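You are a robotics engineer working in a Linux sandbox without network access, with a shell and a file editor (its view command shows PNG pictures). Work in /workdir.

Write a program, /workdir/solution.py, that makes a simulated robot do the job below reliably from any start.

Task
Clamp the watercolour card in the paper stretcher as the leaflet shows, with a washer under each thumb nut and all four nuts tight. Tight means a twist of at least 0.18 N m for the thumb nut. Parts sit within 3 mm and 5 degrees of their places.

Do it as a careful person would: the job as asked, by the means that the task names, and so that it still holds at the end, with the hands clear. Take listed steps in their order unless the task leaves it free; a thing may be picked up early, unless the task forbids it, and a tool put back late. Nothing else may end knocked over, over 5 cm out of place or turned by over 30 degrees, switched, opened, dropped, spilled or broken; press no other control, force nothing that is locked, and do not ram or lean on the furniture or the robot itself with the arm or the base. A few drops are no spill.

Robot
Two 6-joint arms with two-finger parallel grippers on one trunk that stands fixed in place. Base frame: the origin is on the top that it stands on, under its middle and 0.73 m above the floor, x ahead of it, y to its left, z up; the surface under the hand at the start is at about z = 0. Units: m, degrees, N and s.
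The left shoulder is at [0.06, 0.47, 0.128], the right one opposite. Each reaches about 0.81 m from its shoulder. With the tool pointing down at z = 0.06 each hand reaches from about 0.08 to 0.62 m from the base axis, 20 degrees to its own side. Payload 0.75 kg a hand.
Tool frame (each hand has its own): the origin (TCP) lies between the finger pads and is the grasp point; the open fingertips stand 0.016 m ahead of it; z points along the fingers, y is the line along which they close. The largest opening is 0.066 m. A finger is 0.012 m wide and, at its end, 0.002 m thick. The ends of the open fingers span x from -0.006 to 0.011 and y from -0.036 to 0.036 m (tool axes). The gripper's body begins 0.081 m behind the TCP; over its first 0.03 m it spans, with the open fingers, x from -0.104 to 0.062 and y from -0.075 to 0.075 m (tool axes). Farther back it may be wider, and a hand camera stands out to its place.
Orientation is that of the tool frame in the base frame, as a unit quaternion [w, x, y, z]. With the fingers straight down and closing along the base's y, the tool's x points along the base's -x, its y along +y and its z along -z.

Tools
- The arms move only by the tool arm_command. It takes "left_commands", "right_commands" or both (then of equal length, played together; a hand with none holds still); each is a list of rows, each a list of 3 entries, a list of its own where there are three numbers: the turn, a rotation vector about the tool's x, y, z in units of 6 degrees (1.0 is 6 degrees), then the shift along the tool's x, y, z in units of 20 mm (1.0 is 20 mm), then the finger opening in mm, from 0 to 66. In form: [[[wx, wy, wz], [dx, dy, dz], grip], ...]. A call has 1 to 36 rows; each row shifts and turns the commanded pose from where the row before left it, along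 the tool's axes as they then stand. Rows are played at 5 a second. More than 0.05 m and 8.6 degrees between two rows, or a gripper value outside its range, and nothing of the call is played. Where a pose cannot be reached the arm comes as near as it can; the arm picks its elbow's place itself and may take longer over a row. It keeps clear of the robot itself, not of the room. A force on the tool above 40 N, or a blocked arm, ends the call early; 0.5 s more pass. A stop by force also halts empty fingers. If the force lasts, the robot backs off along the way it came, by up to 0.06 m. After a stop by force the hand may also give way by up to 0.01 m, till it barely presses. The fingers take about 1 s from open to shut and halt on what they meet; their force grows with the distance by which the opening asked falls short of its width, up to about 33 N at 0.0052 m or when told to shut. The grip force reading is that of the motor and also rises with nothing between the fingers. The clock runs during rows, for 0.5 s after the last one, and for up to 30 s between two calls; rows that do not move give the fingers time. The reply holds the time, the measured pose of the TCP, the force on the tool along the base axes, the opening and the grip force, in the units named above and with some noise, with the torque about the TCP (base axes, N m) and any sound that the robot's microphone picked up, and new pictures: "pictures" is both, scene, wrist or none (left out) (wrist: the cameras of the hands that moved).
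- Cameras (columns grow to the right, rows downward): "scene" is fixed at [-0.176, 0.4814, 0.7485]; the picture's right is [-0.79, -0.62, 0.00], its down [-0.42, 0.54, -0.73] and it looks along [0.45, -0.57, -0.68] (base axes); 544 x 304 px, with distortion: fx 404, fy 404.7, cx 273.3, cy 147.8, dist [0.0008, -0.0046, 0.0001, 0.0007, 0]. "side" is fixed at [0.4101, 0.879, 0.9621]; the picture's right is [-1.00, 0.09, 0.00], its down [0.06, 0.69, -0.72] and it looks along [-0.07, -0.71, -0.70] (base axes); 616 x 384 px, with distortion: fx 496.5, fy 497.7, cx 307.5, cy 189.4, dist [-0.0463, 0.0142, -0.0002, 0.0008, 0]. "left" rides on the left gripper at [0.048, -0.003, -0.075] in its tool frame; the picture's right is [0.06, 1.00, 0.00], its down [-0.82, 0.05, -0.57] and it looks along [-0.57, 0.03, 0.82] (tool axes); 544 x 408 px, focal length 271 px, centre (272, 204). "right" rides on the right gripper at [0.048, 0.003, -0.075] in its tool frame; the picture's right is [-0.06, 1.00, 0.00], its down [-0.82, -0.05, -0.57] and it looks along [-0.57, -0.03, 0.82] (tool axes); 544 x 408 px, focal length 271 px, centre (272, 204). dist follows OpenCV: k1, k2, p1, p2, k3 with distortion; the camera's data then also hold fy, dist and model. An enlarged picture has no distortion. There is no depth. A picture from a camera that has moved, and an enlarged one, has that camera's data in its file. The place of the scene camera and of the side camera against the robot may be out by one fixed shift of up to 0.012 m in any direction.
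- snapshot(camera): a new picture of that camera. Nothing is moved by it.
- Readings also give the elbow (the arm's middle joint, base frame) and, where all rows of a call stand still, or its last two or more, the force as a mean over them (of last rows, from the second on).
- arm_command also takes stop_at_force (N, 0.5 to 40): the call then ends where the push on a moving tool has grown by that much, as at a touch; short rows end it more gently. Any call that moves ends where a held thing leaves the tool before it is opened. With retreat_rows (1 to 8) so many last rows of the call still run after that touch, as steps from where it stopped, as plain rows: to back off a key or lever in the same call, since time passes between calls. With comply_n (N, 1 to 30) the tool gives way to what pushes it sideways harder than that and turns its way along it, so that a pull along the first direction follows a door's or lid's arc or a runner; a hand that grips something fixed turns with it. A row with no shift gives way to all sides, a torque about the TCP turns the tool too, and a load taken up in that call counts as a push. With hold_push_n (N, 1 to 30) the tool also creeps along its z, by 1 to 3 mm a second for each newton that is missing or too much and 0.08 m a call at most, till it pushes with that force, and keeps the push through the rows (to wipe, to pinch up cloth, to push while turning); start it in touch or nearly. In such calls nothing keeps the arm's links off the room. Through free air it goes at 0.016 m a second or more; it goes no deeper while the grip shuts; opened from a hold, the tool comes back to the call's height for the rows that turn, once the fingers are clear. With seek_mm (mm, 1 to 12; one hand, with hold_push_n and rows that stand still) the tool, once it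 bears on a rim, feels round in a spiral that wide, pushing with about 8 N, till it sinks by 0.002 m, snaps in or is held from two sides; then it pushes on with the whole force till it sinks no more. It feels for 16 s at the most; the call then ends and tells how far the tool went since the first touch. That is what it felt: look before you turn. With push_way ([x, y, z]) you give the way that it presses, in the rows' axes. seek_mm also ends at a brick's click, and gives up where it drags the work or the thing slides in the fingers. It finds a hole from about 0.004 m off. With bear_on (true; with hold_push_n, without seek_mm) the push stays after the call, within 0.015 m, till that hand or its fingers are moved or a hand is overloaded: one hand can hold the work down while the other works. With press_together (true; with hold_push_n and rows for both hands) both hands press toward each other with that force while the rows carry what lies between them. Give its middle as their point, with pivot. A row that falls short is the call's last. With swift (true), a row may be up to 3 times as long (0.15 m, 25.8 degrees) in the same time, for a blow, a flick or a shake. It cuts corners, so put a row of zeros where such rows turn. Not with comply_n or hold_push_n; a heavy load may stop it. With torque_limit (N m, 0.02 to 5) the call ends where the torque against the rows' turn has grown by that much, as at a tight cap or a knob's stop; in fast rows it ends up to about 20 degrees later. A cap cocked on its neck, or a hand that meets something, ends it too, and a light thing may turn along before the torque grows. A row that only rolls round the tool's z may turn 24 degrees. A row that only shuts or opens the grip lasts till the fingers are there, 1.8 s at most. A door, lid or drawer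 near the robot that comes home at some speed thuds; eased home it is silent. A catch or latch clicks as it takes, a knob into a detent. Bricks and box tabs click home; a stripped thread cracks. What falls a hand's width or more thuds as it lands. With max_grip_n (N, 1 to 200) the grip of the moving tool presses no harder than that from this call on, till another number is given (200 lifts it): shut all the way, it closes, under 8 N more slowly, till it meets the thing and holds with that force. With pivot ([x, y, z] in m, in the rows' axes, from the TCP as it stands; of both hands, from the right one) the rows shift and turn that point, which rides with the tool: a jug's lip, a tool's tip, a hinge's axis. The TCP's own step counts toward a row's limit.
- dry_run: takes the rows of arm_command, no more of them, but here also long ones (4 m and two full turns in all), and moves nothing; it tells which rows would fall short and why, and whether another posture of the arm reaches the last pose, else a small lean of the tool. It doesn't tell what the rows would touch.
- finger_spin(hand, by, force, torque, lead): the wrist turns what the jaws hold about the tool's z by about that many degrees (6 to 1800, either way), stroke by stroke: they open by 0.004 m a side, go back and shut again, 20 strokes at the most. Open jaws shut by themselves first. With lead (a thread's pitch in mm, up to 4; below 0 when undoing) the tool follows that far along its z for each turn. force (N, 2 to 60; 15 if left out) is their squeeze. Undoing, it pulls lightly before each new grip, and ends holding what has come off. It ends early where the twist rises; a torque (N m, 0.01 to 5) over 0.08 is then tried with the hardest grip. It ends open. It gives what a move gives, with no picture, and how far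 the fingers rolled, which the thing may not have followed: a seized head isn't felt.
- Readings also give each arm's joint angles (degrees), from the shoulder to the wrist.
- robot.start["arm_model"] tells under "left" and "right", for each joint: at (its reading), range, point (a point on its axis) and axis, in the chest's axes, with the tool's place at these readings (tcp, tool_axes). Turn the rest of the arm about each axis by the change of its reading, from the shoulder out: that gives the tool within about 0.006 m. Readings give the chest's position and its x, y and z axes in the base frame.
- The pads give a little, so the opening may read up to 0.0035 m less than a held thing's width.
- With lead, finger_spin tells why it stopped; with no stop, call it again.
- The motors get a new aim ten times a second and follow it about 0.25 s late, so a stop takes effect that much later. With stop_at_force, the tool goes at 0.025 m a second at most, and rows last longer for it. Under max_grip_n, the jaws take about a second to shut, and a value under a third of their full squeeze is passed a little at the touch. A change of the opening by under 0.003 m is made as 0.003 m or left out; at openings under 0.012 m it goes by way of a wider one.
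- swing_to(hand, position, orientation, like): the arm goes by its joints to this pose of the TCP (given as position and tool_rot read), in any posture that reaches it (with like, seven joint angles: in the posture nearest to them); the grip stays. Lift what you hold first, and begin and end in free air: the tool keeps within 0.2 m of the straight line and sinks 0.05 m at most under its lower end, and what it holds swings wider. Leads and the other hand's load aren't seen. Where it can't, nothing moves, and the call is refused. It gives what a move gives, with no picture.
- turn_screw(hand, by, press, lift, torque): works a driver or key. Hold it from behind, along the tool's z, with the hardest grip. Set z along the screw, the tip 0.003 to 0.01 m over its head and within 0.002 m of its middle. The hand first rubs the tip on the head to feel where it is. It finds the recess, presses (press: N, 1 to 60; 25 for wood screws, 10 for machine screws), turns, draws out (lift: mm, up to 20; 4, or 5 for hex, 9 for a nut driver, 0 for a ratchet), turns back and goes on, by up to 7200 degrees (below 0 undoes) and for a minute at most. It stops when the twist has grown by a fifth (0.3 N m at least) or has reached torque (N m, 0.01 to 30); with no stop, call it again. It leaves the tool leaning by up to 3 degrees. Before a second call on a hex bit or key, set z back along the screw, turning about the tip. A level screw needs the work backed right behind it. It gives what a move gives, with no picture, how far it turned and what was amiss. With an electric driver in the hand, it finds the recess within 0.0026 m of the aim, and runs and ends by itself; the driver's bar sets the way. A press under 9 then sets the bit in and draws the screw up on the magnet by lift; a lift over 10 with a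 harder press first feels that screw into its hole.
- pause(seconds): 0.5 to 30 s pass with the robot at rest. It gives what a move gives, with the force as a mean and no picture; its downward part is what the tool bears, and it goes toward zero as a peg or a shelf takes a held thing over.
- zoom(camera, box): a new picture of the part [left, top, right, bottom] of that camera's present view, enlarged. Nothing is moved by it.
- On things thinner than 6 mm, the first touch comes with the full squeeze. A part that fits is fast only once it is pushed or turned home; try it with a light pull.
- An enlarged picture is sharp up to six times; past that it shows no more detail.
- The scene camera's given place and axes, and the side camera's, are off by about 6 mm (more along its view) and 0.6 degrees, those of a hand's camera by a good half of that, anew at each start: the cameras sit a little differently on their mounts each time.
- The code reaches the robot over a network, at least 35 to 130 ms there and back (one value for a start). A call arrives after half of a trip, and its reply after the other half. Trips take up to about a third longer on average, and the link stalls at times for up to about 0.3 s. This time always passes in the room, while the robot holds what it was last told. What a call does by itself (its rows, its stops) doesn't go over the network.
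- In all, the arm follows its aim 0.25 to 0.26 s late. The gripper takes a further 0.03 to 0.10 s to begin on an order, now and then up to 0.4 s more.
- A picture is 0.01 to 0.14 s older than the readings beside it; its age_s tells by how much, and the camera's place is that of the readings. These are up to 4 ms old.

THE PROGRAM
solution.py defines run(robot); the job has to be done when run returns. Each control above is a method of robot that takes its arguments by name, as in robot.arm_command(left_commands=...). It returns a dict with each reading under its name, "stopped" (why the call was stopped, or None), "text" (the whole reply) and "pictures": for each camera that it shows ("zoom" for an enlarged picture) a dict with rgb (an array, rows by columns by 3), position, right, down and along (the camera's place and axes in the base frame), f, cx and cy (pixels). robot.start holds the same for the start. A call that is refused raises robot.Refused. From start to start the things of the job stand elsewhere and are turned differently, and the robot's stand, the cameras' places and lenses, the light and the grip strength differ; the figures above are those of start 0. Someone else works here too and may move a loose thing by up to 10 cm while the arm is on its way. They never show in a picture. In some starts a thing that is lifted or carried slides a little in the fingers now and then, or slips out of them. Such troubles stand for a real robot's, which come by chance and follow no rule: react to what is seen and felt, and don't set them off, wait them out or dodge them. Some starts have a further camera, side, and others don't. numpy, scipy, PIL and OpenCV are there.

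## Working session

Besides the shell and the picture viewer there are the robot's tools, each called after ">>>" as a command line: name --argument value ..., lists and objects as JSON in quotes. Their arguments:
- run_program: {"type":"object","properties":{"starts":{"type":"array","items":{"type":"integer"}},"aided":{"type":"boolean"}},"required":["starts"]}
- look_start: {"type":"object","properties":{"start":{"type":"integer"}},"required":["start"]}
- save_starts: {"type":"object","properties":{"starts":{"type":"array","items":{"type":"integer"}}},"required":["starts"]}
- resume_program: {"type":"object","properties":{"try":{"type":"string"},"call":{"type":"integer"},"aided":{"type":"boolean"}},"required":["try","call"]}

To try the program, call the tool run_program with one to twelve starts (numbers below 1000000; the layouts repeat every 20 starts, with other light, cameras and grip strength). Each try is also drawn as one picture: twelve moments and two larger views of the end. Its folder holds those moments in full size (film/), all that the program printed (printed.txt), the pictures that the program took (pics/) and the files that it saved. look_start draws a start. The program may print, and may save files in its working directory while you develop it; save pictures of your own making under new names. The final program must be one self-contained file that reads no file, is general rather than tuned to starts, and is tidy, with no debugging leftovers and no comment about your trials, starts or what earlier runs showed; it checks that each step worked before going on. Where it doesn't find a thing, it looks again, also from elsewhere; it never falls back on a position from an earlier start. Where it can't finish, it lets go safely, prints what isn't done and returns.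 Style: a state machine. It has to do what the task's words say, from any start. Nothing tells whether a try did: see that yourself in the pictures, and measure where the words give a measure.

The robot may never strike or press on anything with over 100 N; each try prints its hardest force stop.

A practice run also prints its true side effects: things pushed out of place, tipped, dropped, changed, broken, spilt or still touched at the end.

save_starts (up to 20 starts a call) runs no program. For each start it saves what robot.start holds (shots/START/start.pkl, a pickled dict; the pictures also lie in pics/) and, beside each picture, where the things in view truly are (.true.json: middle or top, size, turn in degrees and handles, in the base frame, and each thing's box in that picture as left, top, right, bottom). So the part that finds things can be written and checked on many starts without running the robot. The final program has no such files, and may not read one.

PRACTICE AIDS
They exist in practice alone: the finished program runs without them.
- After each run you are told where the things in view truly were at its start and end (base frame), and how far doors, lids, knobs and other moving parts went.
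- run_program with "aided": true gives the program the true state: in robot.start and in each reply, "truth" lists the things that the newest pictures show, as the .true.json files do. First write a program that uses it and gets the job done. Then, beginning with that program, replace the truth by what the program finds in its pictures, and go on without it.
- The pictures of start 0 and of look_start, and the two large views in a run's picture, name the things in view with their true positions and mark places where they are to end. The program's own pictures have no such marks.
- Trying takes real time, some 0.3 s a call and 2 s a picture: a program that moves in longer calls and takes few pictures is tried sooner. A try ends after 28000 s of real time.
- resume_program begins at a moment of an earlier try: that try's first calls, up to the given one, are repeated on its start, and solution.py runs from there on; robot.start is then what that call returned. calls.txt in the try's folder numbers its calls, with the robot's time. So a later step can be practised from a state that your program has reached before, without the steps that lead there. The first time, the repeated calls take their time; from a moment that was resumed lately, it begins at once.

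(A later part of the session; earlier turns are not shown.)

```bash
cd /workdir && cat dev/src/85_nuts.py dev/src/90_job.py dev/src/58_parts.py
```

```text
# ---------------------------------------------------------------- turning the nuts

class Tightener:
    """Turns a nut down its stud with the last joint, stroke by stroke, and measures the twist at the end."""

    OPENING = 0.037
    STROKE = 290
    STROKES = 16
    SNUG = 0.14
    AIM = 0.30
    ENOUGH = 0.23

    def __init__(self, cell):
        self.cell = cell

    def stance(self, nut):
        """The arm that stands best over a nut, and its tool's pose at the head; far out it has to lean."""
        head, options = apply(self.cell.base @ NUT.seats[nut.seat], (NUT_HEIGHT - NUT_HEAD) / 2 * UP), []
        for arm, lean in product(self.cell.arms, range(16)):
            tool = pose(head, leaning(heading(head - arm.chain.shoulder), -lean)) @ pose((0.0075 - TIP) * UP)
            options.append((arm.strain(np.array([tool, tool @ pose(-HOVER * UP)])).max() + 2 * lean, arm, tool))
        cost, arm, tool = cheapest(options)
        say('   stance', arm.name, 'cost %.0f lean %.0f' % (cost, angle_between(tool[:3, 2], -UP)))
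        if cost == np.inf:
            raise Trouble("neither hand can turn a thumb nut")
        return arm, tool

    def regrip(self, arm, tool):
        """Turns the open hand back and shuts it on the nut. Returns the joint's own friction."""
        if not arm.anchored:
            arm.anchor()
        if arm.roll(-self.STROKE / 2 - np.degrees(arm.joints[5]), 23.9, rest=2, look=True):
            raise Trouble("the fingers caught on a thumb nut")
        friction = abs(arm.torque[2])
        rolled = tool @ pose(axes=about(UP, np.degrees(arm.joints[5] - arm.reach(tool)[5])))
        arm.settle(rolled, np.array([TIP * UP]), 0.002, 0.002, tries=4)
        arm.set_fingers(0.0)
        if abs(arm.gap - 2 * NUT_RADIUS) > 0.004:
            raise Trouble("the fingers missed a thumb nut")
        return friction

    def pull(self, arm, friction):
        """Turns on in short steps till the twist is reached, or the pads slip. Returns the twist."""
        start, twists = arm.tool[:3, 3], [0.0]
        for _ in range(18):
            stopped = arm.roll(4, 4, rest=3)
            twists.append(arm.torque[2] - friction)
            if stopped or sorted(twists)[-2] > self.AIM or np.linalg.norm(arm.tool[:3, 3] - start) > 0.004:
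                break
        say('   pull', np.array(twists), 'friction %.2f' % friction, 1000 * (arm.tool[:3, 3] - start), 'gap %.1f' % (1000 * arm.gap), true(arm, part=Part(NUT, None), place=arm.tool))
        return sorted(twists)[-2]

    def tighten(self, nut):
        arm, tool = self.stance(nut)
        arm.opening = self.OPENING
        self.cell.travel(arm, arm.reach(tool @ pose(-HOVER * UP)), look=True, rest=2)
        arm.glide(tool, look=True)
        frictions, snug = [], False
        for _ in range(self.STROKES):
            frictions.append(self.regrip(arm, tool))
            if snug:
                twist = self.pull(arm, np.median(frictions))
                nut.tight, snug = twist > self.ENOUGH, twist > self.SNUG / 2
            else:
                snug = bool(arm.roll(self.STROKE, 12, torque_limit=self.SNUG))
                say('   stroke', arm.reply['stopped'], 1000 * (arm.tool[:3, 3] - tool[:3, 3]), 'gap %.1f' % (1000 * arm.gap), arm.force, '%.2f %.2f' % (arm.torque[2], frictions[-1]), true(arm, part=nut, place=arm.tool))
                if arm.gap < NUT_RADIUS:
                    raise Trouble("the fingers slid off a thumb nut")
            nut.turned = True
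            arm.set_fingers(self.OPENING)
            if nut.tight:
                arm.glide(arm.tool @ pose(-HOVER * UP), rest=0)
                return
        raise Trouble("a thumb nut does not get tight")


# ---------------------------------------------------------------- the job

class Job:
    """The state machine. Each state is a method that returns the next one; trouble leads to recover."""

    STEPS = 400
    SETBACKS = 30
    SETBACKS_PER_PART = 8
    SURVEYS = 6

    def __init__(self, robot):
        self.robot = robot
        self.cell = Cell(robot)
        self.lookout = Lookout(self.cell)
        self.planner = Planner(self.cell)
        self.hands = Handler(self.cell, self.lookout, self.planner)
        self.cards = CardHandler(self.cell, self.lookout)
        self.tightener = Tightener(self.cell)
        self.views, self.calibrated = [], []
        self.part = self.move = self.trouble = None
        self.setbacks = self.surveys = 0

    def run(self, state):
        for _ in range(self.STEPS):
            say(enter(self, state))
            try:
                state = state()
            except (Trouble, self.robot.Refused) as trouble:
                say('TROUBLE', trouble)
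                self.trouble, self.setbacks = trouble, self.setbacks + 1
                state = self.recover if self.setbacks < self.SETBACKS else None
            if state is None:
                break
        self.finish()

    def locate(self):
        """Finds the stretcher's base; after a failure, the hands look from elsewhere as well."""
        cell, pictures = self.cell, self.robot.start["pictures"]
        views = [View(pictures[name], white_gains(pictures[name]["rgb"])) for name in ("scene", "side") if name in pictures]
        for arm in cell.arms:
            if self.setbacks:
                spot = np.r_[cell.chance.uniform((0.25, -0.15), (0.45, 0.1)), 0]
                joints = cell.viewpoint(arm, spot[None], 0.4)
                cell.travel(arm, arm.joints if joints is None else joints, look=True)
            views.append(arm.view())
        base = find_base(views)
        if base is None:
            raise Trouble("the stretcher's base was not found")
        cell.base, cell.fixed = base, surroundings(base, [arm.chain.shoulder for arm in cell.arms])
        return self.calibrate

    def calibrate(self):
        for arm in self.cell.arms:
            if arm not in self.calibrated:
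                self.views += [arm.view(shot) for shot in self.cell.calibrate(arm)]
                say('   calibrated', arm.name, np.array([arm.calibration.miss(s) for s in arm.sightings]))
                self.calibrated.append(arm)
        return self.survey

    def survey(self):
        self.surveys += 1
        self.lookout.survey(self.views)
        self.views = []
        return self.choose

    def choose(self):
        """Picks the next part in the leaflet's order; one that is already on the base comes first."""
        cell = self.cell
        for kind in KINDS:
            if self.lookout.missing(kind):
                self.trouble = f"a {kind.name} was not found"
                return self.survey if self.surveys < self.SURVEYS else None
            waiting = [part for part in cell.parts if part.kind is kind and not part.done]
            if waiting:
                self.part = min(waiting, key=lambda part: (not cell.on_base(part), part.setbacks, abs(part.place[1, 3])))
                cell.restless = 8 * max(0, self.part.setbacks - 1)
                if self.part.setbacks > self.SETBACKS_PER_PART:
                    return None
                return self.inspect if self.part.seat is None else self.verify
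        return None

    def nearer_arm(self):
        return self.cell.left if self.part.place[1, 3] > 0 else self.cell.right

    def inspect(self):
        self.lookout.inspect(self.nearer_arm(), self.part)
        self.part.seat = self.cell.seat_under(self.part)
        return self.plan if self.part.seat is None else self.verify

    def plan(self):
        self.move = (self.cards if self.part.kind is CARD else self.planner).plan(self.part)
        if self.move is None:
            raise Trouble(f"neither hand can get at the {self.part.kind.name}")
        say('   move', self.move.arm.name, 'cost %.0f' % self.move.cost, 'seat', self.move.seat, 'pitch %.0f' % angle_between(self.move.grip.place[:3, 2], -UP), self.move.grip.place[:3, 3] * 1000, self.move.goal[:3, 3] * 1000)
        return self.take

    def take(self):
        (self.cards if self.part.kind is CARD else self.hands).take(self.part, self.move)
        return self.seat if self.move.seat is not None else self.hold_out if self.move.aloft else self.put_down

    def hold_out(self):
        self.hands.bring(self.move.arm, self.move.goal, 0.0)
        self.lookout.check_grip(self.move.arm)
        return self.plan

    def put_down(self):
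        self.hands.put_down(self.move.arm, self.move.goal)
        self.part.setbacks += 0.5
        return self.inspect

    def seat(self):
        if self.part.kind is CARD:
            self.cards.lay(self.move)
        else:
            self.hands.thread_on(self.move.arm, self.move.seat)
        self.part.seat = self.move.seat
        return self.verify

    def verify(self):
        """Looks whether the part is home. A nut that is on its thread keeps its seat in any case."""
        part, loose = self.part, self.part.kind is NUT and not self.part.tight
        miss = self.lookout.seat_miss(self.nearer_arm(), part)
        if miss is not None and part.kind is CARD:
            if np.abs(miss[:, :2]).max() > 0.0024 or np.linalg.norm(miss.mean(0)) > 0.002:
                return self.nudge
        elif miss is None or miss[:, 2].max() > SEATED + loose * THREAD_LENGTH:
            part.seat, part.tight = part.seat if part.turned else None, False
            raise Trouble(f"the {part.kind.name} is not " + ("at its place" if miss is None else "all the way down"))
        part.done = not loose
        return self.tighten if loose else self.choose

    def nudge(self):
        self.part.setbacks += 1
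        self.cards.nudge(self.part)
        return self.choose

    def tighten(self):
        self.tightener.tighten(self.part)
        return self.verify

    def recover(self):
        """Frees the hands, then goes on from the last sound state."""
        if self.part:
            self.part.setbacks += 1
        for arm in self.cell.arms:
            self.free(arm)
        if len(self.calibrated) == len(self.cell.arms):
            return self.choose
        self.cell.restless = 8 * self.setbacks
        return None if self.setbacks > self.SURVEYS else self.calibrate if self.calibrated else self.locate

    def free(self, arm):
        """Lays down what a hand still holds, and lifts the hand."""
        if not arm.anchored:
            arm.anchor()
        if arm.part and arm.gap < arm.width - 0.004:
            arm.lose()
        if not arm.part:
            return self.hands.withdraw(arm)
        try:
            self.cards.lay(self.move, measure=False) if arm.part.kind is CARD else self.hands.lay_aside(arm)
        except Trouble:
            self.hands.let_down(arm) if arm.part else self.hands.withdraw(arm)

    def finish(self):
        """Takes the hands clear, and tells what is left undone."""
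        for step, arm in product((self.free, self.cell.park), self.cell.arms):
            with suppress(Trouble, self.robot.Refused):
                step(arm)
        undone = {kind.name: len(kind.seats) - sum(part.done for part in self.cell.parts if part.kind is kind) for kind in KINDS}
        if any(undone.values()):
            print("Not done:", ", ".join(f"{count} x {name}" for name, count in undone.items() if count), f"({self.trouble})")
        else:
            print("The card is clamped, and all four thumb nuts are tight.")


def run(robot):
    job = Job(robot)
    job.run(job.locate)
# ---------------------------------------------------------------- the parts

class Grip:
    """A way to hold a part: its pose in the tool's frame, the width between the pads, and how awkward it is."""

    def __init__(self, place, width, cost=0.0):
        self.place, self.width, self.cost = place, width, cost


def pinched(axes, point, at):
    """A part's pose in a tool that has these axes in the part's frame, with a point of the part at a spot."""
    return pose(np.subtract(at, axes.T @ point), axes.T)


def depth_for(reach, pitch):
    """How far behind the tips a point is held so that their lower corner reaches this far below it."""
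    return (reach - TIP_WIDTH / 2 * abs(np.sin(np.radians(pitch)))) / np.cos(np.radians(pitch))


def bar_grips(span):
    """Grips on every face; those from which the hand's camera sees the bar's far end are better."""
    grips = []
    for roll, pitch, offset, short in product((0, 180, 90, -90), range(-40, 41, 10), np.linspace(-0.28, 0.28, 7) * span,
                                              (0.0025, 0.006, 0.009)):
        width, height = (BAR_THICK, BAR_WIDTH) if roll % 180 else (BAR_WIDTH, BAR_THICK)
        at = (TIP_MIDDLE, 0, TIP - depth_for(height / 2 - short, pitch))
        grip = Grip(pinched(about(AHEAD, roll) @ leaning(0, pitch), offset * AHEAD, at), width,
                    0.15 * abs(pitch) + 200 * abs(offset) + 2000 * (short - 0.0025))
        grip.cost += 12 * (angle_between(apply(grip.place, (span + BAR_WIDTH) / 2 * AHEAD) - LENS, UP) > 69)
        grips.append(grip)
    return grips


def washer_grips():
    reach = WASHER_THICK / 2 + 0.0012
    return [Grip(pinched(leaning(0, pitch), (0, 0, 0), (TIP_MIDDLE, 0, TIP - depth_for(reach, pitch))),
                 2 * WASHER_RADIUS, 0.6 * abs(pitch)) for pitch in range(-24, 25, 4)]


def nut_grips():
    head = (NUT_HEIGHT - NUT_HEAD) / 2 * UP
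    return [Grip(pinched(leaning(0, pitch), head, (0.001 + 0.002 * abs(np.sin(np.radians(pitch))), 0, TIP - depth)),
                 2 * NUT_RADIUS, 0.1 * abs(pitch) + 1500 * (0.0075 - depth))
            for pitch in range(-180, 180, 5) for depth in (0.0075, 0.0055, 0.0035, 0.0015)]


def tipped(tilts):
    """Axes that lean by each of the tilts, in so many directions."""
    return [about(UP, 360 * step / count) @ about(AHEAD, tilt) for tilt, count in tilts for step in range(count)]


class Kind:
    """A sort of part: its looks and its bulk, how it may lie and be held, and where it belongs.

    Its mouths are the lower openings of its holes; its twins are the turns that leave it as it is;
    its drop is the height over its seat at which it is let go.
    """

    def __init__(self, name, shape, half, radius, seats, distance, stances, grips=(), mouths=(), drop=0.0):
        self.name, self.shape, self.seats, self.distance = name, shape, seats, distance
        self.stances, self.mouths, self.drop = stances, np.array(mouths, float), drop
        self.grips = sorted(grips, key=lambda grip: grip.cost)
        self.half, self.radius = np.array(half, float), radius
        self.size = self.half + (radius, radius, 0)
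        self.twins = np.array([pose(axes=about(UP, angle)) for angle in range(0, 360, 15 if radius else 180)])
        if radius:
            rim = [about(UP, angle)[:, 0] * radius for angle in range(0, 360, 30)]
        else:
            rim = [(x, y, 0) for x in np.linspace(-half[0], half[0], 25) for y in (-half[1], half[1])]
            rim += [(x, y, 0) for x in (-half[0], half[0]) for y in np.arange(-half[1], half[1], 0.01)]
        self.cloud = np.array([np.add(point, z * UP) for point in rim for z in (-half[2], half[2])])

    def solid(self, place):
        return solid(place, self.half, self.radius)


def bar_kind(name, span, colour, tabs, seats, distance):
    stances = [about(LEFT, pitch) @ about(AHEAD, roll)
               for rolls, pitches in (((0, 180), (0, 11, -11)), ((33, -33, 147, -147, 90, -90), (0,)))
               for pitch in pitches for roll in rolls]
    return Kind(name, bar_shape(span, colour, tabs), ((span + BAR_WIDTH) / 2, BAR_WIDTH / 2, BAR_THICK / 2), 0,
                seats, distance, stances, bar_grips(span),
                [(side * span / 2, 0, (tabs - 1) * BAR_THICK / 4) for side in (-1, 1)])


CARD = Kind("card", slab_shape(CARD_HALF, CARD_THICK / 2, -CARD_THICK / 2, "white", 0.005),
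            (*CARD_HALF, CARD_THICK / 2), 0, [pose(-CARD_THICK / 2 * UP)], 0.26, [np.eye(3)])
LONG_BAR = bar_kind("long bar", LONG_SPAN, "green", -1,
                    [pose((side * SHORT_SPAN / 2, 0, BAR_THICK / 2), about(UP, 90)) for side in (1, -1)], 0.2)
SHORT_BAR = bar_kind("short bar", SHORT_SPAN, "red", 1,
                     [pose((0, side * LONG_SPAN / 2, BAR_THICK / 2)) for side in (1, -1)], 0.18)
WASHER = Kind("washer", washer_shape(), (0, 0, WASHER_THICK / 2), WASHER_RADIUS,
              [pose(stud + (BAR_THICK + WASHER_THICK / 2) * UP) for stud in STUDS], 0.135,
              tipped([(0, 1), (25, 4)]), washer_grips(), [-WASHER_THICK / 2 * UP], 0.003)
NUT = Kind("thumb nut", nut_shape(), (0, 0, NUT_HEIGHT / 2), NUT_RADIUS,
           [pose(stud + (BAR_THICK + WASHER_THICK + NUT_HEIGHT / 2) * UP) for stud in STUDS], 0.14,
           tipped([(0, 1), (180, 1), (35, 8), (90, 12), (145, 6)]), nut_grips(), [-NUT_HEIGHT / 2 * UP],
           THREAD_LENGTH)
KINDS = (CARD, LONG_BAR, SHORT_BAR, WASHER, NUT)


class Part:
    """One part: where it was last seen, and how far along it is."""

    def __init__(self, kind, place):
        self.kind, self.place = kind, place
        self.seat = None
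        self.turned = self.tight = self.done = False
        self.setbacks = 0
```

```bash
cd /workdir && cat dev/src/70_cell.py dev/src/72_eyes.py
```

```text
# ---------------------------------------------------------------- both arms at the work top

class Cell:
    """The two arms and what is known about the things before them."""

    def __init__(self, robot):
        self.robot = robot
        self.left, self.right = self.arms = Arm(robot, "left"), Arm(robot, "right")
        self.base = None
        self.base_shape = base_shape()
        self.fixed = [solid(np.eye(4), (2, 2, 0.1))]
        self.parts = []
        self.chance, self.restless = np.random.default_rng(0), 0

    def add(self, part):
        """Lists a part; a card or washer found well above the board rests on a stand."""
        self.parts.append(part)
        height = part.place[2, 3] - self.base[2, 3] + BASE_TOP
        if part.kind in (CARD, WASHER) and not self.on_base(part) and height > BOARD_TOP + 0.006:
            half = (CARD_HALF[0] + 0.006, CARD_HALF[1] - 0.039) if part.kind is CARD else (0.004, 0.004)
            self.fixed.append(solid(part.place @ pose(-(0.02 + part.kind.half[2]) * UP), (*half, 0.019)))

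    def on_base(self, part):
        return (np.abs(apply(inverse(self.base), part.place[:3, 3])[:2]) < BASE_HALF).all()

    def free_seats(self, kind):
        taken = [part.seat for part in self.parts if part.kind is kind]
        return [seat for seat in range(len(kind.seats)) if seat not in taken]

    def seat_place(self, part, seat):
        """A seat's pose, turned as the part nearly is."""
        return max(self.base @ part.kind.seats[seat] @ part.kind.twins, key=lambda place: place[:3, 0] @ part.place[:3, 0])

    def seat_under(self, part):
        """The free seat on which a part lies, or None. The card need only lie flat between the studs."""
        kind = part.kind
        sideways, height = {CARD: (0.03, 0.005), NUT: (0.004, THREAD_LENGTH + SEATED)}.get(kind, (0.004, SEATED))
        for seat in self.free_seats(kind):
            off = np.abs(apply(part.place, kind.cloud) - apply(self.seat_place(part, seat), kind.cloud))
            if off[:, :2].max() < sideways and off[:, 2].max() < height:
                return seat
        return None

    def whim(self):
        """A chance cost, so that a step that has failed is tried another way."""
        return self.chance.uniform(0, self.restless)

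    def holder(self, part):
        return next((arm for arm in self.arms if arm.part is part), None)

    def lying(self, without=None):
        return [part for part in self.parts if part is not without and not self.holder(part)]

    def solids(self, without=None):
        return self.fixed + [part.kind.solid(part.place) for part in self.lying(without)]

    def screens(self, without=None):
        """The shapes that may hide a part from a camera."""
        return [(self.base_shape, self.base)] + [(part.kind.shape, part.place) for part in self.lying(without)]

    def other(self, arm):
        return self.left if arm is self.right else self.right

    def obstacles(self, arm):
        """All that an arm has to keep clear of; the other arm counts while it holds a part."""
        other = self.other(arm)
        return self.solids() + (other.solids() + [other.part.kind.solid(other.tool @ other.grip)] if other.part else [])

    def room_for(self, arm, tool, solids=None):
        """How far a hand in this pose, and what it holds, stay from everything else."""
        points, pads = hand_cloud(round(max(arm.opening, arm.gap), 3))
        if arm.part:
            load = apply(arm.grip, arm.part.kind.cloud)
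            points, pads = np.r_[points, load], np.r_[pads, np.zeros(len(load))]
        return clearance(solids or self.obstacles(arm), apply(tool, points), pads)

    def route(self, arm, goal):
        """A path of joints to the goal that climbs over whatever lies between."""
        solids = self.obstacles(arm)
        ends = [arm.tool, arm.calibration.tool(goal)]
        rooms = np.array([self.room_for(arm, end, solids) - 0.002 for end in ends])

        def clear(joints, wanted):
            tool = arm.calibration.tool(joints)
            away = np.array([np.linalg.norm(difference(tool, end) * (0.1, 0.1, 0.1, 1, 1, 1)) for end in ends])
            return self.room_for(arm, tool, solids) >= min(wanted, *(rooms + 10 * (wanted - 0.008) * away))

        for wanted, degrees in product((0.03, 0.015, 0.008), (0, 3, 6, 10, 15, 22, 30)):
            lift = np.radians([0, -degrees, 0, 0, degrees, 0])
            stops = [np.clip(joints + lift, *arm.chain.limits.T) for joints in (arm.joints, goal)] if degrees else []
            stops = [arm.joints, *stops, goal]
            path = [joints for pair in zip(stops, stops[1:]) for joints in arm.steps(*pair)]
            if all(clear((before + after) / 2, wanted) and clear(after, wanted)
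                   for before, after in zip([arm.joints] + path, path)):
                return path
        raise Trouble(f"there is no free way for the {arm.name} arm")

    def travel(self, arm, goal, **options):
        """Takes an arm to the given joints, once the other one is out of its way."""
        if not self.other(arm).part:
            self.park(self.other(arm))
        self.go(arm, goal, **options)

    def go(self, arm, goal, **options):
        if not arm.anchored:
            arm.anchor()
        arm.bias = np.zeros(6)
        if arm.follow(self.route(arm, goal), **options):
            raise Trouble(f"the {arm.name} arm was stopped on its way")

    def park(self, arm):
        goal = arm.chain.solve(pose(np.r_[arm.chain.shoulder[:2] + (0.24, -0.04 * arm.chain.side), 0.24], leaning(0)))
        if np.abs(goal - arm.joints).max() > 0.1:
            self.go(arm, goal, rest=0)

    def viewpoints(self, arm, point, distance, pitches=(-35, -15, 5, 25, 45)):
        """Joints, tool poses and lines of sight with which the hand's camera looks at a point."""
        for yaw, pitch in product(range(-180, 180, 20), pitches):
            tool = arm.aimed(leaning(yaw, pitch), point, -0.4, distance)
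            joints = arm.solve(tool, 3)
            if joints is not None:
                yield joints, tool, point - apply(tool, arm.calibration.eye()[:3, 3])

    def viewpoint(self, arm, points, distance, unlike=(), screens=()):
        """The joints for a clear view of some points, from another side than the given sights; or None."""
        middle, options = points.mean(0), []
        for joints, tool, sight in self.viewpoints(arm, middle, distance):
            cost = (100 * (1 - arm.sees(tool, points).mean()) + 0.4 * abs(angle_between(sight, -UP) - 25)
                    + sum(max(0, 50 - angle_between(sight, other)) for other in unlike)
                    + 0.1 * arm.effort(joints) + 2 * self.whim())
            options.append((cost, joints, tool, middle - sight))
        best = (np.inf, None)
        for cost, joints, tool, eye in sorted(options, key=lambda option: option[0]):
            if cost < best[0] and self.room_for(arm, tool) > 0.015:
                hidden = [shape.hides(apply(inverse(at), eye), apply(inverse(at), points)) for shape, at in screens]
                best = min(best, (cost + 100 * np.any(hidden, 0).mean(), joints), key=lambda option: option[0])
        return best[1]

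    def sight_base(self, arm, shot):
        """The base in a hand's picture as a sighting, or None."""
        view, calibration = arm.view(shot), arm.calibration
        doubt = calibration.doubt(shot[1], self.base) + spread(0.3, 0.001)

        def rating(fit):
            return fit.support * overlap(view, self.base_shape, fit.place) ** 2 * (fit.count > 60)

        fit = Fit([view], self.base_shape, self.base, 4 * doubt, (5, 3, 3))
        for step in np.random.default_rng(0).multivariate_normal(np.zeros(6), doubt + spread(1, 0.003), 10):
            if rating(fit) > 0.8:
                break
            guess = slide_onto(view, self.base_shape, moved(self.base, step), 54)
            other = Fit([view], self.base_shape, guess, 4 * doubt + spread(2, 0.006), (24, 16, 10, 5, 3, 3))
            fit = max(fit, other, key=rating)
        return calibration.sighting(shot[1], self.base, view.camera, fit) if rating(fit) > 0.7 else None

    def sight_fingers(self, arm, shot):
        view = View(shot[0], arm.gains, arm.calibration.eye())
        fit = Fit([view], fingers_shape(shot[2]), np.eye(4), spread(1, 0.004), (16, 8, 4, 3))
        return arm.calibration.sighting(None, np.eye(4), view.camera, fit) if fit.support > 0.6 else None

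    def calibration_postures(self, arm, count):
        """Postures that look at the base and differ as much as they can, a plain one first."""
        postures = []
        for yaw, pitch, roll, distance in product(range(0, 360, 20), (-25, -5, 15), (-20, 0, 20), (0.24, 0.31)):
            tool = arm.aimed(leaning(yaw, pitch, roll), self.base[:3, 3], -0.3, distance)
            joints = arm.solve(tool, 5)
            if joints is not None and self.room_for(arm, tool) > 0.045:
                postures.append(joints)
        chosen = [self.viewpoint(arm, apply(self.base, self.base_shape.points), 0.36)]
        while len(chosen) < count:
            apart = np.linalg.norm((np.array(postures)[:, None] - chosen) * (3, 2, 2, 1.5, 1.5, 0.7), axis=2)
            chosen.append(postures[np.argmax(apart.min(1) + [0.02 * self.whim() for _ in postures])])
        return chosen[:1] + sorted(chosen[1:], key=lambda joints: joints[5])

    def calibrate(self, arm):
        """Looks at the base from many postures, which have to agree. Returns the shots."""
        shots, sightings = [], []
        arm.calibration = Calibration(arm.chain, arm.calibration.lens)
        for joints in self.calibration_postures(arm, 10):
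            self.travel(arm, joints, look=True, rest=2)
            shots.append(arm.shot())
            sightings += filter(None, [self.sight_base(arm, shots[-1])])
            arm.calibration.learn(sightings)
        for _ in range(2):
            bases = list(filter(None, (self.sight_base(arm, shot) for shot in shots)))
            fingers = list(filter(None, (self.sight_fingers(arm, shot) for shot in shots[::3])))
            arm.sightings = bases + fingers
            arm.calibration.learn(arm.sightings)
        if sum(arm.calibration.miss(sighting) < 3 for sighting in bases) < 7 or not fingers:
            raise Trouble(f"the {arm.name} hand's camera cannot make out the stretcher's base")
        return shots


# ---------------------------------------------------------------- keeping track of the parts

class Lookout:
    """Finds the parts with the hands' cameras and keeps the cell's list of them true."""

    def __init__(self, cell):
        self.cell = cell
        self.lookalikes = []

    def allowed(self, kind, without=None):
        """A test for the places where a part of this kind may yet turn up."""
        cell = self.cell
        taken = [(inverse(part.place), part.kind.size[:2] + 0.009 * (kind is WASHER))
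                 for part in cell.lying(without) if part.kind is not CARD or kind is CARD]
        taken += [(inverse(place), other.size[:2]) for other, place in self.lookalikes if other is kind]

        def test(points):
            x, y, _ = np.moveaxis(apply(inverse(cell.base), points), -1, 0)
            free = (x > -0.29) & (x < BOARD_HALF[0] + 0.03) & (y > -0.58) & (y < np.where(x < -0.17, 0.5, 0.42))
            for arm in cell.arms:
                free &= np.linalg.norm(points[..., :2] - arm.chain.shoulder[:2], axis=-1) > 0.1
            for back, size in taken:
                free &= (np.abs(apply(back, points)[..., :2]) > size).any(-1)
            return free
        return test

    def missing(self, kind):
        return len(kind.seats) - sum(part.kind is kind for part in self.cell.parts)

    def gather(self, views):
        """Adds to the list what the views show of the parts that are missing from it."""
        for kind in (CARD, LONG_BAR, SHORT_BAR, NUT, WASHER):
            fits = search(kind, views, self.allowed(kind), self.cell.screens()) if self.missing(kind) else ()
            for fit in sorted(fits, key=lambda fit: -fit.rating):
                say('   candidate', kind.name, '%.2f %.2f' % (fit.rating, fit.weakest), fit.place[:3, 3] * 1000)
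                if (self.missing(kind) and fit.rating > 0.6 and (fit.weakest > 0.25 or fit.rating > 0.7)
                        and self.allowed(kind)(fit.place[:3, 3])):
                    self.cell.add(Part(kind, tidied(kind, fit.place)))

    def survey(self, views=()):
        """Looks over the whole work top, and once more from elsewhere if a part is still missing."""
        cell, views = self.cell, list(views)
        spots = apply(cell.base, [(x, y, -0.02) for x in np.arange(-0.28, 0.19, 0.02) for y in np.arange(-0.57, 0.5, 0.02)])
        spots = spots[self.allowed(CARD)(spots) | (np.abs(apply(inverse(cell.base), spots)[:, 1]) < 0.4)]

        def cover(shown, eye):
            sight = eye - spots
            return shown * (sight[:, 2] / np.linalg.norm(sight, axis=1)) ** 3

        covered = sum(cover(view.shows(view.project(spots)), view.camera[:3, 3]) for view in views)
        for wanted in (0.6, 1.8):
            for arm in sorted(cell.arms, key=lambda arm: abs(arm.tool[1, 3])):
                mine = spots[:, 1] * arm.chain.side > -0.02
                options = [(joints, cover(arm.sees(tool, spots), point - sight))
                           for point in spots[mine][::53] for joints, tool, sight in cell.viewpoints(arm, point, 0.35, (0, 20))
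                           if cell.room_for(arm, tool, cell.fixed) > 0.06]
                for _ in range(6):
                    gains = [np.minimum(gain, np.maximum(wanted - covered, 0))[mine].sum() for _, gain in options]
                    best = np.argmax([gain * (1 - arm.effort(joints) / 400) for gain, (joints, _) in zip(gains, options)])
                    if gains[best] < 4:
                        break
                    joints, gain = options.pop(best)
                    arm.opening = WIDE_OPEN
                    cell.travel(arm, joints, look=True)
                    views.append(arm.view())
                    covered = covered + gain
            self.gather(views)
            if not any(self.missing(kind) for kind in KINDS):
                return

    def close_views(self, arm, kind, place, without, count=2, unlike=()):
        cell, views, sights = self.cell, [], list(unlike)
        points = apply(place, kind.cloud)
        for _ in range(count):
            for distance in kind.distance * np.array([1, 1.3, 1.7]):
                joints = cell.viewpoint(arm, points, distance, sights, cell.screens(without))
                if joints is not None:
                    arm.opening = WIDE_OPEN
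                    cell.travel(arm, joints, look=True)
                    views.append(arm.view())
                    sights.append(place[:3, 3] - views[-1].camera[:3, 3])
                    break
        return views

    def confirm(self, arm, part):
        """Makes sure from the hand's newest picture that a part is still there, and corrects its place."""
        fit = rated_fit(part.kind, [arm.view()], part.place, spread(0.7, [0.002, 0.002, 0.001]), (8, 5, 3),
                        self.cell.screens(part))
        say('   check', part.kind.name, '%.2f %.2f' % (fit.rating, fit.weakest), mm(difference(fit.place, part.place)), true(arm, part=part, place=fit.place))
        if fit.rating < 0.5 or fit.weakest < 0.2:
            raise Trouble(f"the {part.kind.name} has been moved")
        part.place = shifted(part.place, fit.place[:3, 3] - part.place[:3, 3])

    def check_grip(self, arm, keep=True):
        """Sees how the held part sits in the fingers. A passing strain is not kept as its grip."""
        kind, tool = arm.part.kind, arm.tool
        play = spread((3, 10, 3) if kind.radius else (2, 3, 1), (0.003, 0.0005, 0.003), arm.grip[:3, 3], TIP * UP)
        axes = np.kron(np.eye(2), tool[:3, :3])
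        fit = rated_fit(kind, [arm.view()], tool @ arm.grip, axes @ play @ axes.T, (14, 8, 4, 3))
        say('   grip', kind.name, '%.2f %.2f %.2f' % (fit.rating, fit.support, fit.weakest), mm(difference(inverse(tool) @ fit.place, arm.grip)), 'gap %.1f' % (1000 * arm.gap))
        if fit.rating < 0.45 or abs(arm.gap - arm.width) > 0.004:
            raise Trouble(f"the {kind.name} is not where it should be in the fingers")
        arm.part.place = fit.place
        if keep:
            arm.grip = inverse(tool) @ fit.place

    def measure_grip(self, arm):
        """The other hand looks how a part sits in the fingers."""
        part, tool = arm.part, arm.tool
        views = self.close_views(self.cell.other(arm), part.kind, tool @ arm.grip, part)
        doubt = spread(4, 0.006, apply(tool, arm.grip[:3, 3]), apply(tool, TIP * UP))
        own = [] if part.kind is CARD else [arm.view()]
        fit = rated_fit(part.kind, views + own, tool @ arm.grip, doubt, (24, 14, 8, 5, 3)[2 * len(own):])
        say('   measured %.2f %.2f' % (fit.rating, fit.weakest), len(views), mm(difference(fit.place, tool @ arm.grip)), true(arm, place=fit.place))
        if fit.rating < 0.55:
            raise Trouble(f"the {part.kind.name} is not where it should be in the fingers")
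        part.place, arm.grip = fit.place, inverse(tool) @ fit.place

    def track_base(self, views):
        """Follows the base, which has some play between its cleats, and with it the parts on it."""
        cell = self.cell
        fit = Fit(views, cell.base_shape, cell.base, spread((0.01, 0.01, 0.5), (0.0015, 0.0015, 0.0001)), (7, 4, 3),
                  [(part.kind.shape, part.place) for part in cell.parts])
        say('   base %.2f %.2f' % (fit.support, fit.weakest), fit.count, mm(difference(fit.place, cell.base)))
        if fit.support > 0.5:
            for part in cell.parts:
                if part.seat is not None:
                    part.place = fit.place @ inverse(cell.base) @ part.place
            cell.base = fit.place

    def seat_miss(self, arm, part):
        """How far the corners of a part on a seat are from their places, in the base's axes; None if it is not there."""
        cell, kind, views = self.cell, part.kind, []
        for _ in range(2):
            sights = [part.place[:3, 3] - view.camera[:3, 3] for view in views]
            views = self.close_views(arm, kind, cell.base @ kind.seats[part.seat], part, unlike=sights)
            self.track_base(views)
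            goal = cell.seat_place(part, part.seat)
            guess = part.place if kind is CARD else shifted(goal, (kind is NUT and not part.tight) * THREAD_LENGTH * UP)
            doubt = spread((1, 1, 3), (0.005, 0.005, 0.001)) if kind is CARD else spread((3, 3, 0.5), (0.001, 0.001, 0.004))
            fit = rated_fit(kind, views, guess, doubt, (12, 7, 4, 3), cell.screens(part))
            say('   seated? %.2f %.2f' % (fit.rating, fit.weakest), len(views), mm(difference(fit.place, goal)), true(arm, part=part, place=fit.place))
            if fit.rating > 0.55:
                part.place = fit.place
                return (apply(fit.place, kind.cloud) - apply(goal, kind.cloud)) @ cell.base[:3, :3]
        return None

    def inspect(self, arm, part):
        """Takes a close look at a part from two sides; follows it if it has been moved."""
        cell, kind = self.cell, part.kind
        for _ in range(3):
            views = self.close_views(arm, kind, part.place, part)
            if not views:
                break
            rough = pose(part.place[:3, 3], about(UP, heading(part.place[:3, 0])))
            fit = identify(kind, views, rough, cell.screens(part))
            alone = [rated_fit(kind, [view], fit.place, spread(0.5, 0.0007), (3,), cell.screens(part)).rating for view in views]
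            say('   inspect',kind.name,fit.place[:3,3]*1000,'tilt %.0f'%angle_between(fit.place[:3,2],UP),'%.2f'%fit.rating,np.array(alone))
            if fit.rating > 0.68 and alone[-1] > 0.55:
                part.place = tidied(kind, fit.place)
                return
            window = {"middle": part.place[:2, 3], "reach": [0.13 + kind.size.max()] * 2}
            fit = next((fit for fit in search(kind, views[-1:], self.allowed(kind, part), cell.screens(part), **window)
                        if fit.rating > 0.6), None)
            if fit is None:
                break
            part.place = fit.place
        cell.parts.remove(part)
        if kind is WASHER:
            self.lookalikes = self.lookalikes[-5:] + [(kind, part.place)]
        raise Trouble(f"a {kind.name} is not where it was seen")
```

```bash
cd /workdir && cat dev/src/80_hands.py dev/src/60_finding.py dev/src/55_room.py
```

```text
# ---------------------------------------------------------------- taking and placing

class StudSearch:
    """A cloud of the ways in which the aim at the studs may be off; each dab that fails thins it out."""

    def __init__(self, mouths):
        self.steps = np.random.default_rng(0).normal(size=(400, 6)) * (0, 0, np.radians(0.3), 0.0009, 0.0009, 0)
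        self.steps[0] = 0
        self.spots = (self.steps[:, None, 3:] + np.cross(self.steps[:, None, :3], mouths))[..., :2]
        self.weights = np.ones(len(self.steps))
        self.tried = False

    def chances(self, offsets):
        return 0.05 + 0.85 * ramp(np.linalg.norm(self.spots - offsets, axis=2), 0.0016, 0.0005)

    def learn(self, offsets, entered):
        chances = self.chances(offsets)
        self.weights *= np.where(entered, chances, 1 - chances).prod(1)
        self.tried = True

    def aim(self):
        return self.steps[np.argmax([self.weights @ self.chances(spot).prod(1) for spot in self.spots]) * self.tried]


class Handler:
    """The moves of a hand with a bar, a washer or a nut."""

    TIPS = np.array([TIP * UP])
    DABS = 9

    def __init__(self, cell, lookout, planner):
        self.cell, self.lookout, self.planner = cell, lookout, planner

    def take(self, part, move):
        """Takes a part from where it lies, or from the other hand."""
        cell, arm, grip = self.cell, move.arm, move.grip
        giver = cell.holder(part)

        def grasp(back=0.0):
            tool = part.place @ move.twin @ inverse(grip.place)
            return shifted(tool, back * way_out(tool))

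        arm.opening = grip.width + FINGER_ROOM
        cell.travel(arm, arm.reach(grasp(HOVER)), look=True, rest=2)
        self.lookout.confirm(arm, part)
        arm.glide(grasp(0.012), look=True)
        arm.settle(grasp(0.012), self.TIPS, 0.0015, 0.003)
        self.lookout.confirm(arm, part)
        arm.glide(grasp(), free=False, look=True)
        arm.settle(grasp(), self.TIPS, 0.002, 0.0012, tries=4)
        say('   at grasp', mm(difference(arm.tool, grasp())), arm.force)
        self.lookout.confirm(arm, part)
        held = inverse(arm.tool) @ part.place @ move.twin
        arm.set_fingers(0.0)
        say('   shut gap %.1f' % (1000 * arm.gap))
        if not -0.004 < arm.gap - grip.width < 0.003:
            raise Trouble(f"the fingers missed the {part.kind.name}")
        if giver:
            self.release(giver)
        arm.part, arm.grip, arm.width = part, pose(held[:3, 3] * (1, 0, 1), grip.place[:3, :3]), grip.width
        over_base = cell.on_base(part) and not giver
        arm.glide(shifted(arm.tool, (HOVER + 0.015 * over_base) * way_out(arm.tool)), look=True, rest=2)
        self.lookout.check_grip(arm)
        say(true(arm, 'lifted'))

    def bring(self, arm, goal, rise):
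        """Takes the held part to some height over a place. Returns the twin that suits the arm there."""
        kind = arm.part.kind
        _, twin = self.planner.hold(arm, kind, goal, Grip(arm.grip, arm.width), self.cell.fixed[:1], rise=rise)
        if twin is None:
            raise Trouble(f"the {kind.name} cannot be put there as it is held")
        self.cell.travel(arm, arm.reach(shifted(goal @ twin, rise * UP) @ inverse(arm.grip)), look=True, rest=2)
        return twin

    def lower(self, arm, place, free=False):
        """Moves the held part to a place. Returns where its mouths are then."""
        arm.glide(place @ inverse(arm.grip), stride=0.005, free=free, look=True)
        self.lookout.check_grip(arm, keep=free)
        say('   lower', mm(difference(arm.part.place, place)), arm.force, true(arm, place=arm.part.place))
        return apply(arm.part.place, arm.part.kind.mouths)

    def find_studs(self, arm, goal):
        """Dabs the held part down from a goal, where its mouths are level with the studs' tips, till it goes on."""
        kind = arm.part.kind
        tips = apply(goal, kind.mouths)
        search = StudSearch(tips - goal[:3, 3])
        for attempt in range(self.DABS):
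            aim = moved(goal, search.aim())
            say('   dab', attempt, mm(search.aim()))
            if attempt:
                self.lower(arm, shifted(aim, 0.006 * UP), free=True)
            over = shifted(aim, 0.003 * UP) @ inverse(arm.grip)
            arm.glide(over, stride=0.005, look=True)
            arm.settle(over, apply(arm.grip, kind.mouths), 0.0005, 0.0012)
            say('   over', mm(difference(arm.tool, over)), arm.force)
            for depth, least in ((0.0035, 0.001), (0.0065, 0.0035)):
                offsets = self.lower(arm, shifted(aim, -depth * UP)) - tips
                if offsets[:, 2].max() > -least:
                    search.learn(offsets[:, :2], offsets[:, 2] < -least - 0.001)
                    break
            else:
                return aim
        raise Trouble(f"the {kind.name} does not go onto its stud")

    def thread_on(self, arm, seat):
        """Lowers the held part over its studs, as far as it slides. A short bar is eased into its laps."""
        cell, kind = self.cell, arm.part.kind
        home = kind.seats[seat]
        rise = STUD_HEIGHT - apply(home, kind.mouths)[0, 2]
        twin = self.bring(arm, cell.base @ home, rise + 0.012)
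        self.lookout.check_grip(arm)
        self.lookout.track_base([arm.view()])
        goal = shifted(self.find_studs(arm, shifted(cell.base @ home @ twin, rise * UP)), (kind.drop - rise) * UP)
        with suppress(Trouble):
            if kind is SHORT_BAR:
                self.ease_in(arm, goal)
            else:
                self.lower(arm, goal)
        if arm.part:
            self.release(arm)

    def ease_in(self, arm, goal):
        """Lowers a short bar past the long bars' steps, leaning outward and then to either end."""
        outward = unit((goal[:3, 3] - self.cell.base[:3, 3]) * (1, 1, 0))
        floor = apply(goal, SHORT_BAR.mouths)[0, 2]
        for along, out in ((0, 0.0015), (0.002, 0.002), (-0.002, 0.002), (0, 0.0035), (0.0035, 0.003), (-0.0035, 0.003)):
            aim = shifted(goal, along * goal[:3, 0] + out * outward)
            self.lower(arm, shifted(aim, (BAR_THICK / 2 + 0.003) * UP))
            if self.lower(arm, aim)[:, 2].max() < floor + 0.004:
                return

    def put_down(self, arm, goal):
        twin = self.bring(arm, goal, HOVER)
        with suppress(Trouble):
            self.lookout.check_grip(arm)
        for rise in (0.008, 0.0):
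            tool = shifted(goal @ twin, rise * UP) @ inverse(arm.grip)
            arm.glide(tool, free=rise > 0, look=True)
            arm.settle(tool, self.TIPS, 0.003, 0.002, tries=2)
        say(true(arm, 'put down'))
        self.release(arm)

    def lay_aside(self, arm):
        """Lays the held part on a free spot, on the face that is turned away from the hand."""
        if arm.tool[2, 3] < 0.1:
            arm.glide(shifted(arm.tool, HOVER * UP), rest=0)
        back = -arm.grip[2, :3]
        face = np.sign(back) * (np.abs(back) == np.abs(back).max())
        stances = [about(UP, yaw) @ swing(face, UP) for yaw in range(0, 360, 90)]
        goals = self.planner.rests(arm.part, stances, [(0, arm, Grip(arm.grip, arm.width))])
        if not goals:
            raise Trouble(f"there is no room to lay the {arm.part.kind.name} down")
        self.put_down(arm, goals[0][1])

    def let_down(self, arm):
        """Lowers the held part where it is till it touches, and lets go of it."""
        height = apply(arm.tool @ arm.grip, arm.part.kind.cloud)[:, 2].min()
        with suppress(Trouble):
            arm.glide(shifted(arm.tool, -height * UP), free=False, stop_at_force=8)
        if arm.part:
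            self.release(arm)

    def release(self, arm):
        arm.part.place, arm.part = arm.tool @ arm.grip, None
        arm.set_fingers(arm.width + FINGER_ROOM)
        arm.glide(shifted(arm.tool, HOVER * way_out(arm.tool)), rest=0)

    def withdraw(self, arm):
        """Lifts an empty hand out of the things, once its fingers are free of them."""
        if arm.tool[2, 3] < 0.11:
            if arm.opening == 0 and arm.gap > 0.002:
                arm.set_fingers(arm.gap + FINGER_ROOM)
            arm.glide(shifted(arm.tool, HOVER * way_out(arm.tool)), rest=0)


# ---------------------------------------------------------------- finding things

class Plan:
    """The work top from above at some height, pieced together from views."""

    CELL = 0.003

    def __init__(self, views, height, middle=(0.35, -0.07), reach=(0.35, 0.68)):
        self.views = views
        axes = [np.arange(at - far, at + far, self.CELL) for at, far in zip(middle, reach)]
        self.points = np.stack([*np.meshgrid(*axes, indexing="ij"), np.full((len(axes[0]), len(axes[1])), height)], -1)
        self.pixels = [view.project(self.points) for view in views]
        self.weights = []
        for view, pixels in zip(views, self.pixels):
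            sight = view.camera[:3, 3] - self.points
            self.weights.append(view.shows(pixels) * (sight[..., 2] / np.linalg.norm(sight, axis=2)) ** 3)

    def layers(self, colour):
        return [view.sample(view.likely(colour), pixels) for view, pixels in zip(self.views, self.pixels)]

    def blend(self, layers):
        votes = sum(layer * weight for layer, weight in zip(layers, self.weights))
        return (votes / (sum(self.weights) + 0.02)).astype(np.float32)

    def share(self, colour):
        """From -1 to 1: whether each cell has this colour; 0 where no view shows it."""
        layers = [2 * layer - 1 for layer in self.layers(colour)]
        if colour == "brass":
            layers = [np.maximum(layer, 1.3 * view.sample(view.glare, pixels) - 1)
                      for layer, view, pixels in zip(layers, self.views, self.pixels)]
        return self.blend(layers)

    def stencil(self, half, radius, yaw, border):
        """Weights for the mean over a turned and rounded rectangle, less that over a border round it."""
        reach = int((np.hypot(*half) + radius + 1.5 * border) / self.CELL) + 1
        cells = self.CELL * np.stack(np.mgrid[-reach:reach + 1, -reach:reach + 1], -1)
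        past = np.abs(cells @ about(UP, yaw)[:2, :2]) - half
        away = np.linalg.norm(np.maximum(past, 0), axis=2) + np.minimum(past.max(2), 0) - radius
        inside = ramp(away, self.CELL / 2, -self.CELL / 2)
        around = ramp(away, border + self.CELL / 2, border - self.CELL / 2) - inside
        return (inside / inside.sum() - 0.5 * around / around.sum()).astype(np.float32)

    def rate(self, share, half, radius, border):
        """For each cell, how well the outline fits there at the best yaw (1 at most), and that yaw."""
        yaws = np.arange(-90, 90, 180 if radius else 3)
        ratings = np.array([cv2.filter2D(share, -1, self.stencil(np.array(half), radius, yaw, border),
                                         borderType=cv2.BORDER_CONSTANT) for yaw in yaws])
        return ratings.max(0) / 1.5, yaws[ratings.argmax(0)]

    def dark_spots(self):
        """For each cell, by how much a washer there would be darker than all that lies round it."""
        layers = []
        for layer in self.layers("dark"):
            layer = cv2.GaussianBlur(layer, (0, 0), 0.5)
            steps = [np.roll(layer, np.round(2 * way[:2]).astype(int), (0, 1))
                     - np.roll(layer, np.round(4.7 * way[:2]).astype(int), (0, 1))
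                     for way in (about(UP, angle)[:, 0] for angle in range(0, 360, 45))]
            layers.append(np.clip(np.sort(steps, 0)[1:3].mean(0) / 0.15, -0.3, 1))
        return self.blend(layers)


def find_base(views):
    """A wooden rectangle with the board's colour round it, or None."""
    plan = Plan(views, BASE_TOP)
    ratings, yaws = plan.rate((plan.share("wood") - plan.share("board")) / 2, BASE_HALF, 0, 0.03)
    cell = np.unravel_index(ratings.argmax(), ratings.shape)
    if ratings[cell] < 0.3:
        return None
    place = pose(plan.points[cell], about(UP, yaws[cell]))
    shape, doubt = base_shape(), spread([0.01, 0.01, 4], [0.015, 0.015, 0.0001])
    fits = [Fit([view], shape, place @ pose(axes=about(UP, yaw)), doubt, (12, 8, 5, 3))
            for view in views for yaw in (-5, 0, 5)]
    fit = max(fits, key=lambda fit: (fit.support - 0.4) * fit.count)
    if fit.support < 0.6:
        return place
    return pose(np.r_[fit.place[:2, 3], place[2, 3]], about(UP, heading(fit.place[:3, 0])))


def telling_views(kind, views, place, count=3):
    """Those few views that show a part best, and from the most different sides."""
    worth, sights = [], []
    for view in views:
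        sight = place[:3, 3] - view.camera[:3, 3]
        shown = view.shows(view.project(apply(place, kind.cloud))).mean()
        worth.append(shown ** 2 * (sight @ view.camera[:3, 2] > 0) * np.sqrt(abs(unit(sight)[2])) / (sight @ sight))
        sights.append(sight)
    chosen = []
    while len(chosen) < count and max(worth) > 0.5:
        chosen.append(int(np.argmax(worth)))
        worth = [value * ramp(angle_between(sight, sights[chosen[-1]]), 0, 30) for value, sight in zip(worth, sights)]
    return [views[index] for index in chosen]


def rated_fit(kind, views, guess, covariance, reaches, others=()):
    """A fit with a rating from 0 to 1 for how well it explains the views."""
    fit = Fit(views, kind.shape, guess, covariance, reaches, others)
    fit.rating = fit.support
    if kind is not WASHER and views:
        fit.rating = (fit.support + np.mean([overlap(view, kind.shape, fit.place, others) for view in views])) / 2
    return fit


def identify(kind, views, rough, others=()):
    """Tries the ways in which a part may lie about a rough place, and returns the best fit."""
    views = telling_views(kind, views, rough)
    doubt = spread({NUT: 15, CARD: (1, 1, 5)}.get(kind, 6), [0.006, 0.006, 0.008])
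    reaches = (12, 7, 4) if kind.radius else (18, 10, 5)
    guesses = [rough @ pose(axes=stance) for stance in kind.stances]
    guesses += [rough @ pose(about(UP, yaw) @ (0.006, 0, 0)) for yaw in range(0, 360, 60) if kind.radius]
    fits = []
    for guess in guesses:
        fits.append(rated_fit(kind, views, guess, doubt, reaches, others))
        if len(fits) == 2 and max(fit.rating for fit in fits) > 0.9:
            break
    best = sorted(fits, key=lambda fit: -fit.rating)[:3]
    return max((rated_fit(kind, views, fit.place, doubt, (5, 3, 3), others) for fit in best), key=lambda fit: fit.rating)


def search(kind, views, allowed, others=(), **window):
    """Fits of the things that look like this kind of part, the likeliest first."""
    plan = Plan(views, 0.04 if kind is CARD else 0.02, **window)
    if kind is WASHER:
        ratings, yaws = plan.dark_spots(), np.zeros(plan.points.shape[:2])
    else:
        ratings, yaws = plan.rate(plan.share(kind.shape.colour), kind.half[:2], 0.85 * kind.radius,
                                  0.02 if kind is CARD else 0.009)
    ratings = ratings * allowed(plan.points)
    for _ in range(2 * len(kind.seats) + 1):
        cell = np.unravel_index(ratings.argmax(), ratings.shape)
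        if ratings[cell] < (0.12 if kind is NUT else 0.3):
            return
        rough = pose(plan.points[cell], about(UP, yaws[cell]))
        yield identify(kind, views, rough, others)
        ratings[(np.abs(apply(inverse(rough), plan.points)[..., :2]) < kind.size[:2] + 0.008).all(2)] = 0


# ---------------------------------------------------------------- what stands in the way

def solid(place, half, radius=0.0):
    """A box whose upright edges are rounded off by a radius, which adds to its size."""
    return inverse(place), np.array(half, float), radius


def clearance(solids, points, pads=0.0):
    """The least distance from the points to the solids; below zero where they overlap."""
    back, half, radius = (np.array(part) for part in zip(*solids))
    x, y, z = (np.abs(back[:, :3, :3] @ points.T + back[:, :3, 3:]) - half[..., None]).transpose(1, 0, 2)
    flat = np.sqrt(np.maximum(x, 0) ** 2 + np.maximum(y, 0) ** 2) + np.minimum(np.maximum(x, y), 0) - radius[:, None]
    outside = np.sqrt(np.maximum(flat, 0) ** 2 + np.maximum(z, 0) ** 2)
    return (outside + np.minimum(np.maximum(flat, z), 0) - pads).min()


def hand_solids(tool):
    """Fingertips, fingers and body of a nearly shut hand."""
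    return [solid(tool @ pose((0.002, 0, -0.002)), (0.017, 0.035, 0.018)),
            solid(tool @ pose((0, 0, -0.05)), (0.033, 0.06, 0.03)),
            solid(tool @ pose((-0.02, 0, -0.135)), (0.088, 0.08, 0.06))]


def surroundings(base, shoulders):
    """Table, board and base, the robot's own posts, and the zones past the board's edges that the hands keep out of."""
    floor = base @ pose(-BASE_TOP * UP)
    solids = [solid(floor @ pose(-0.1 * UP), (2, 2, 0.1)),
              solid(floor, (*BOARD_HALF, BOARD_TOP)),
              solid(floor, (*BASE_HALF, BASE_TOP)),
              solid(floor, (BASE_HALF[0] + 0.012, 0.021, BASE_TOP - 0.01)),
              solid(floor, (0.021, BASE_HALF[1] + 0.012, BASE_TOP - 0.01)),
              solid(floor @ pose((BOARD_HALF[0] + 0.02, 0, 0), about(LEFT, 35)) @ pose(0.1 * AHEAD), (0.1, 2, 0.4)),
              solid(floor @ pose(-(BOARD_HALF[1] + 0.27) * LEFT), (2, 0.1, 1)),
              solid(floor @ pose((BOARD_HALF[1] + 0.35) * LEFT), (BOARD_HALF[0], 0.3, 0.095))]
    solids += [solid(base @ pose(stud), (0, 0, STUD_HEIGHT), STUD_RADIUS) for stud in STUDS]
    solids += [solid(pose(shoulder), (0, 0, 0.1), 0.09) for shoulder in shoulders]
    return solids + [solid(np.eye(4), (0, 0, 1), 0.06)]
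```

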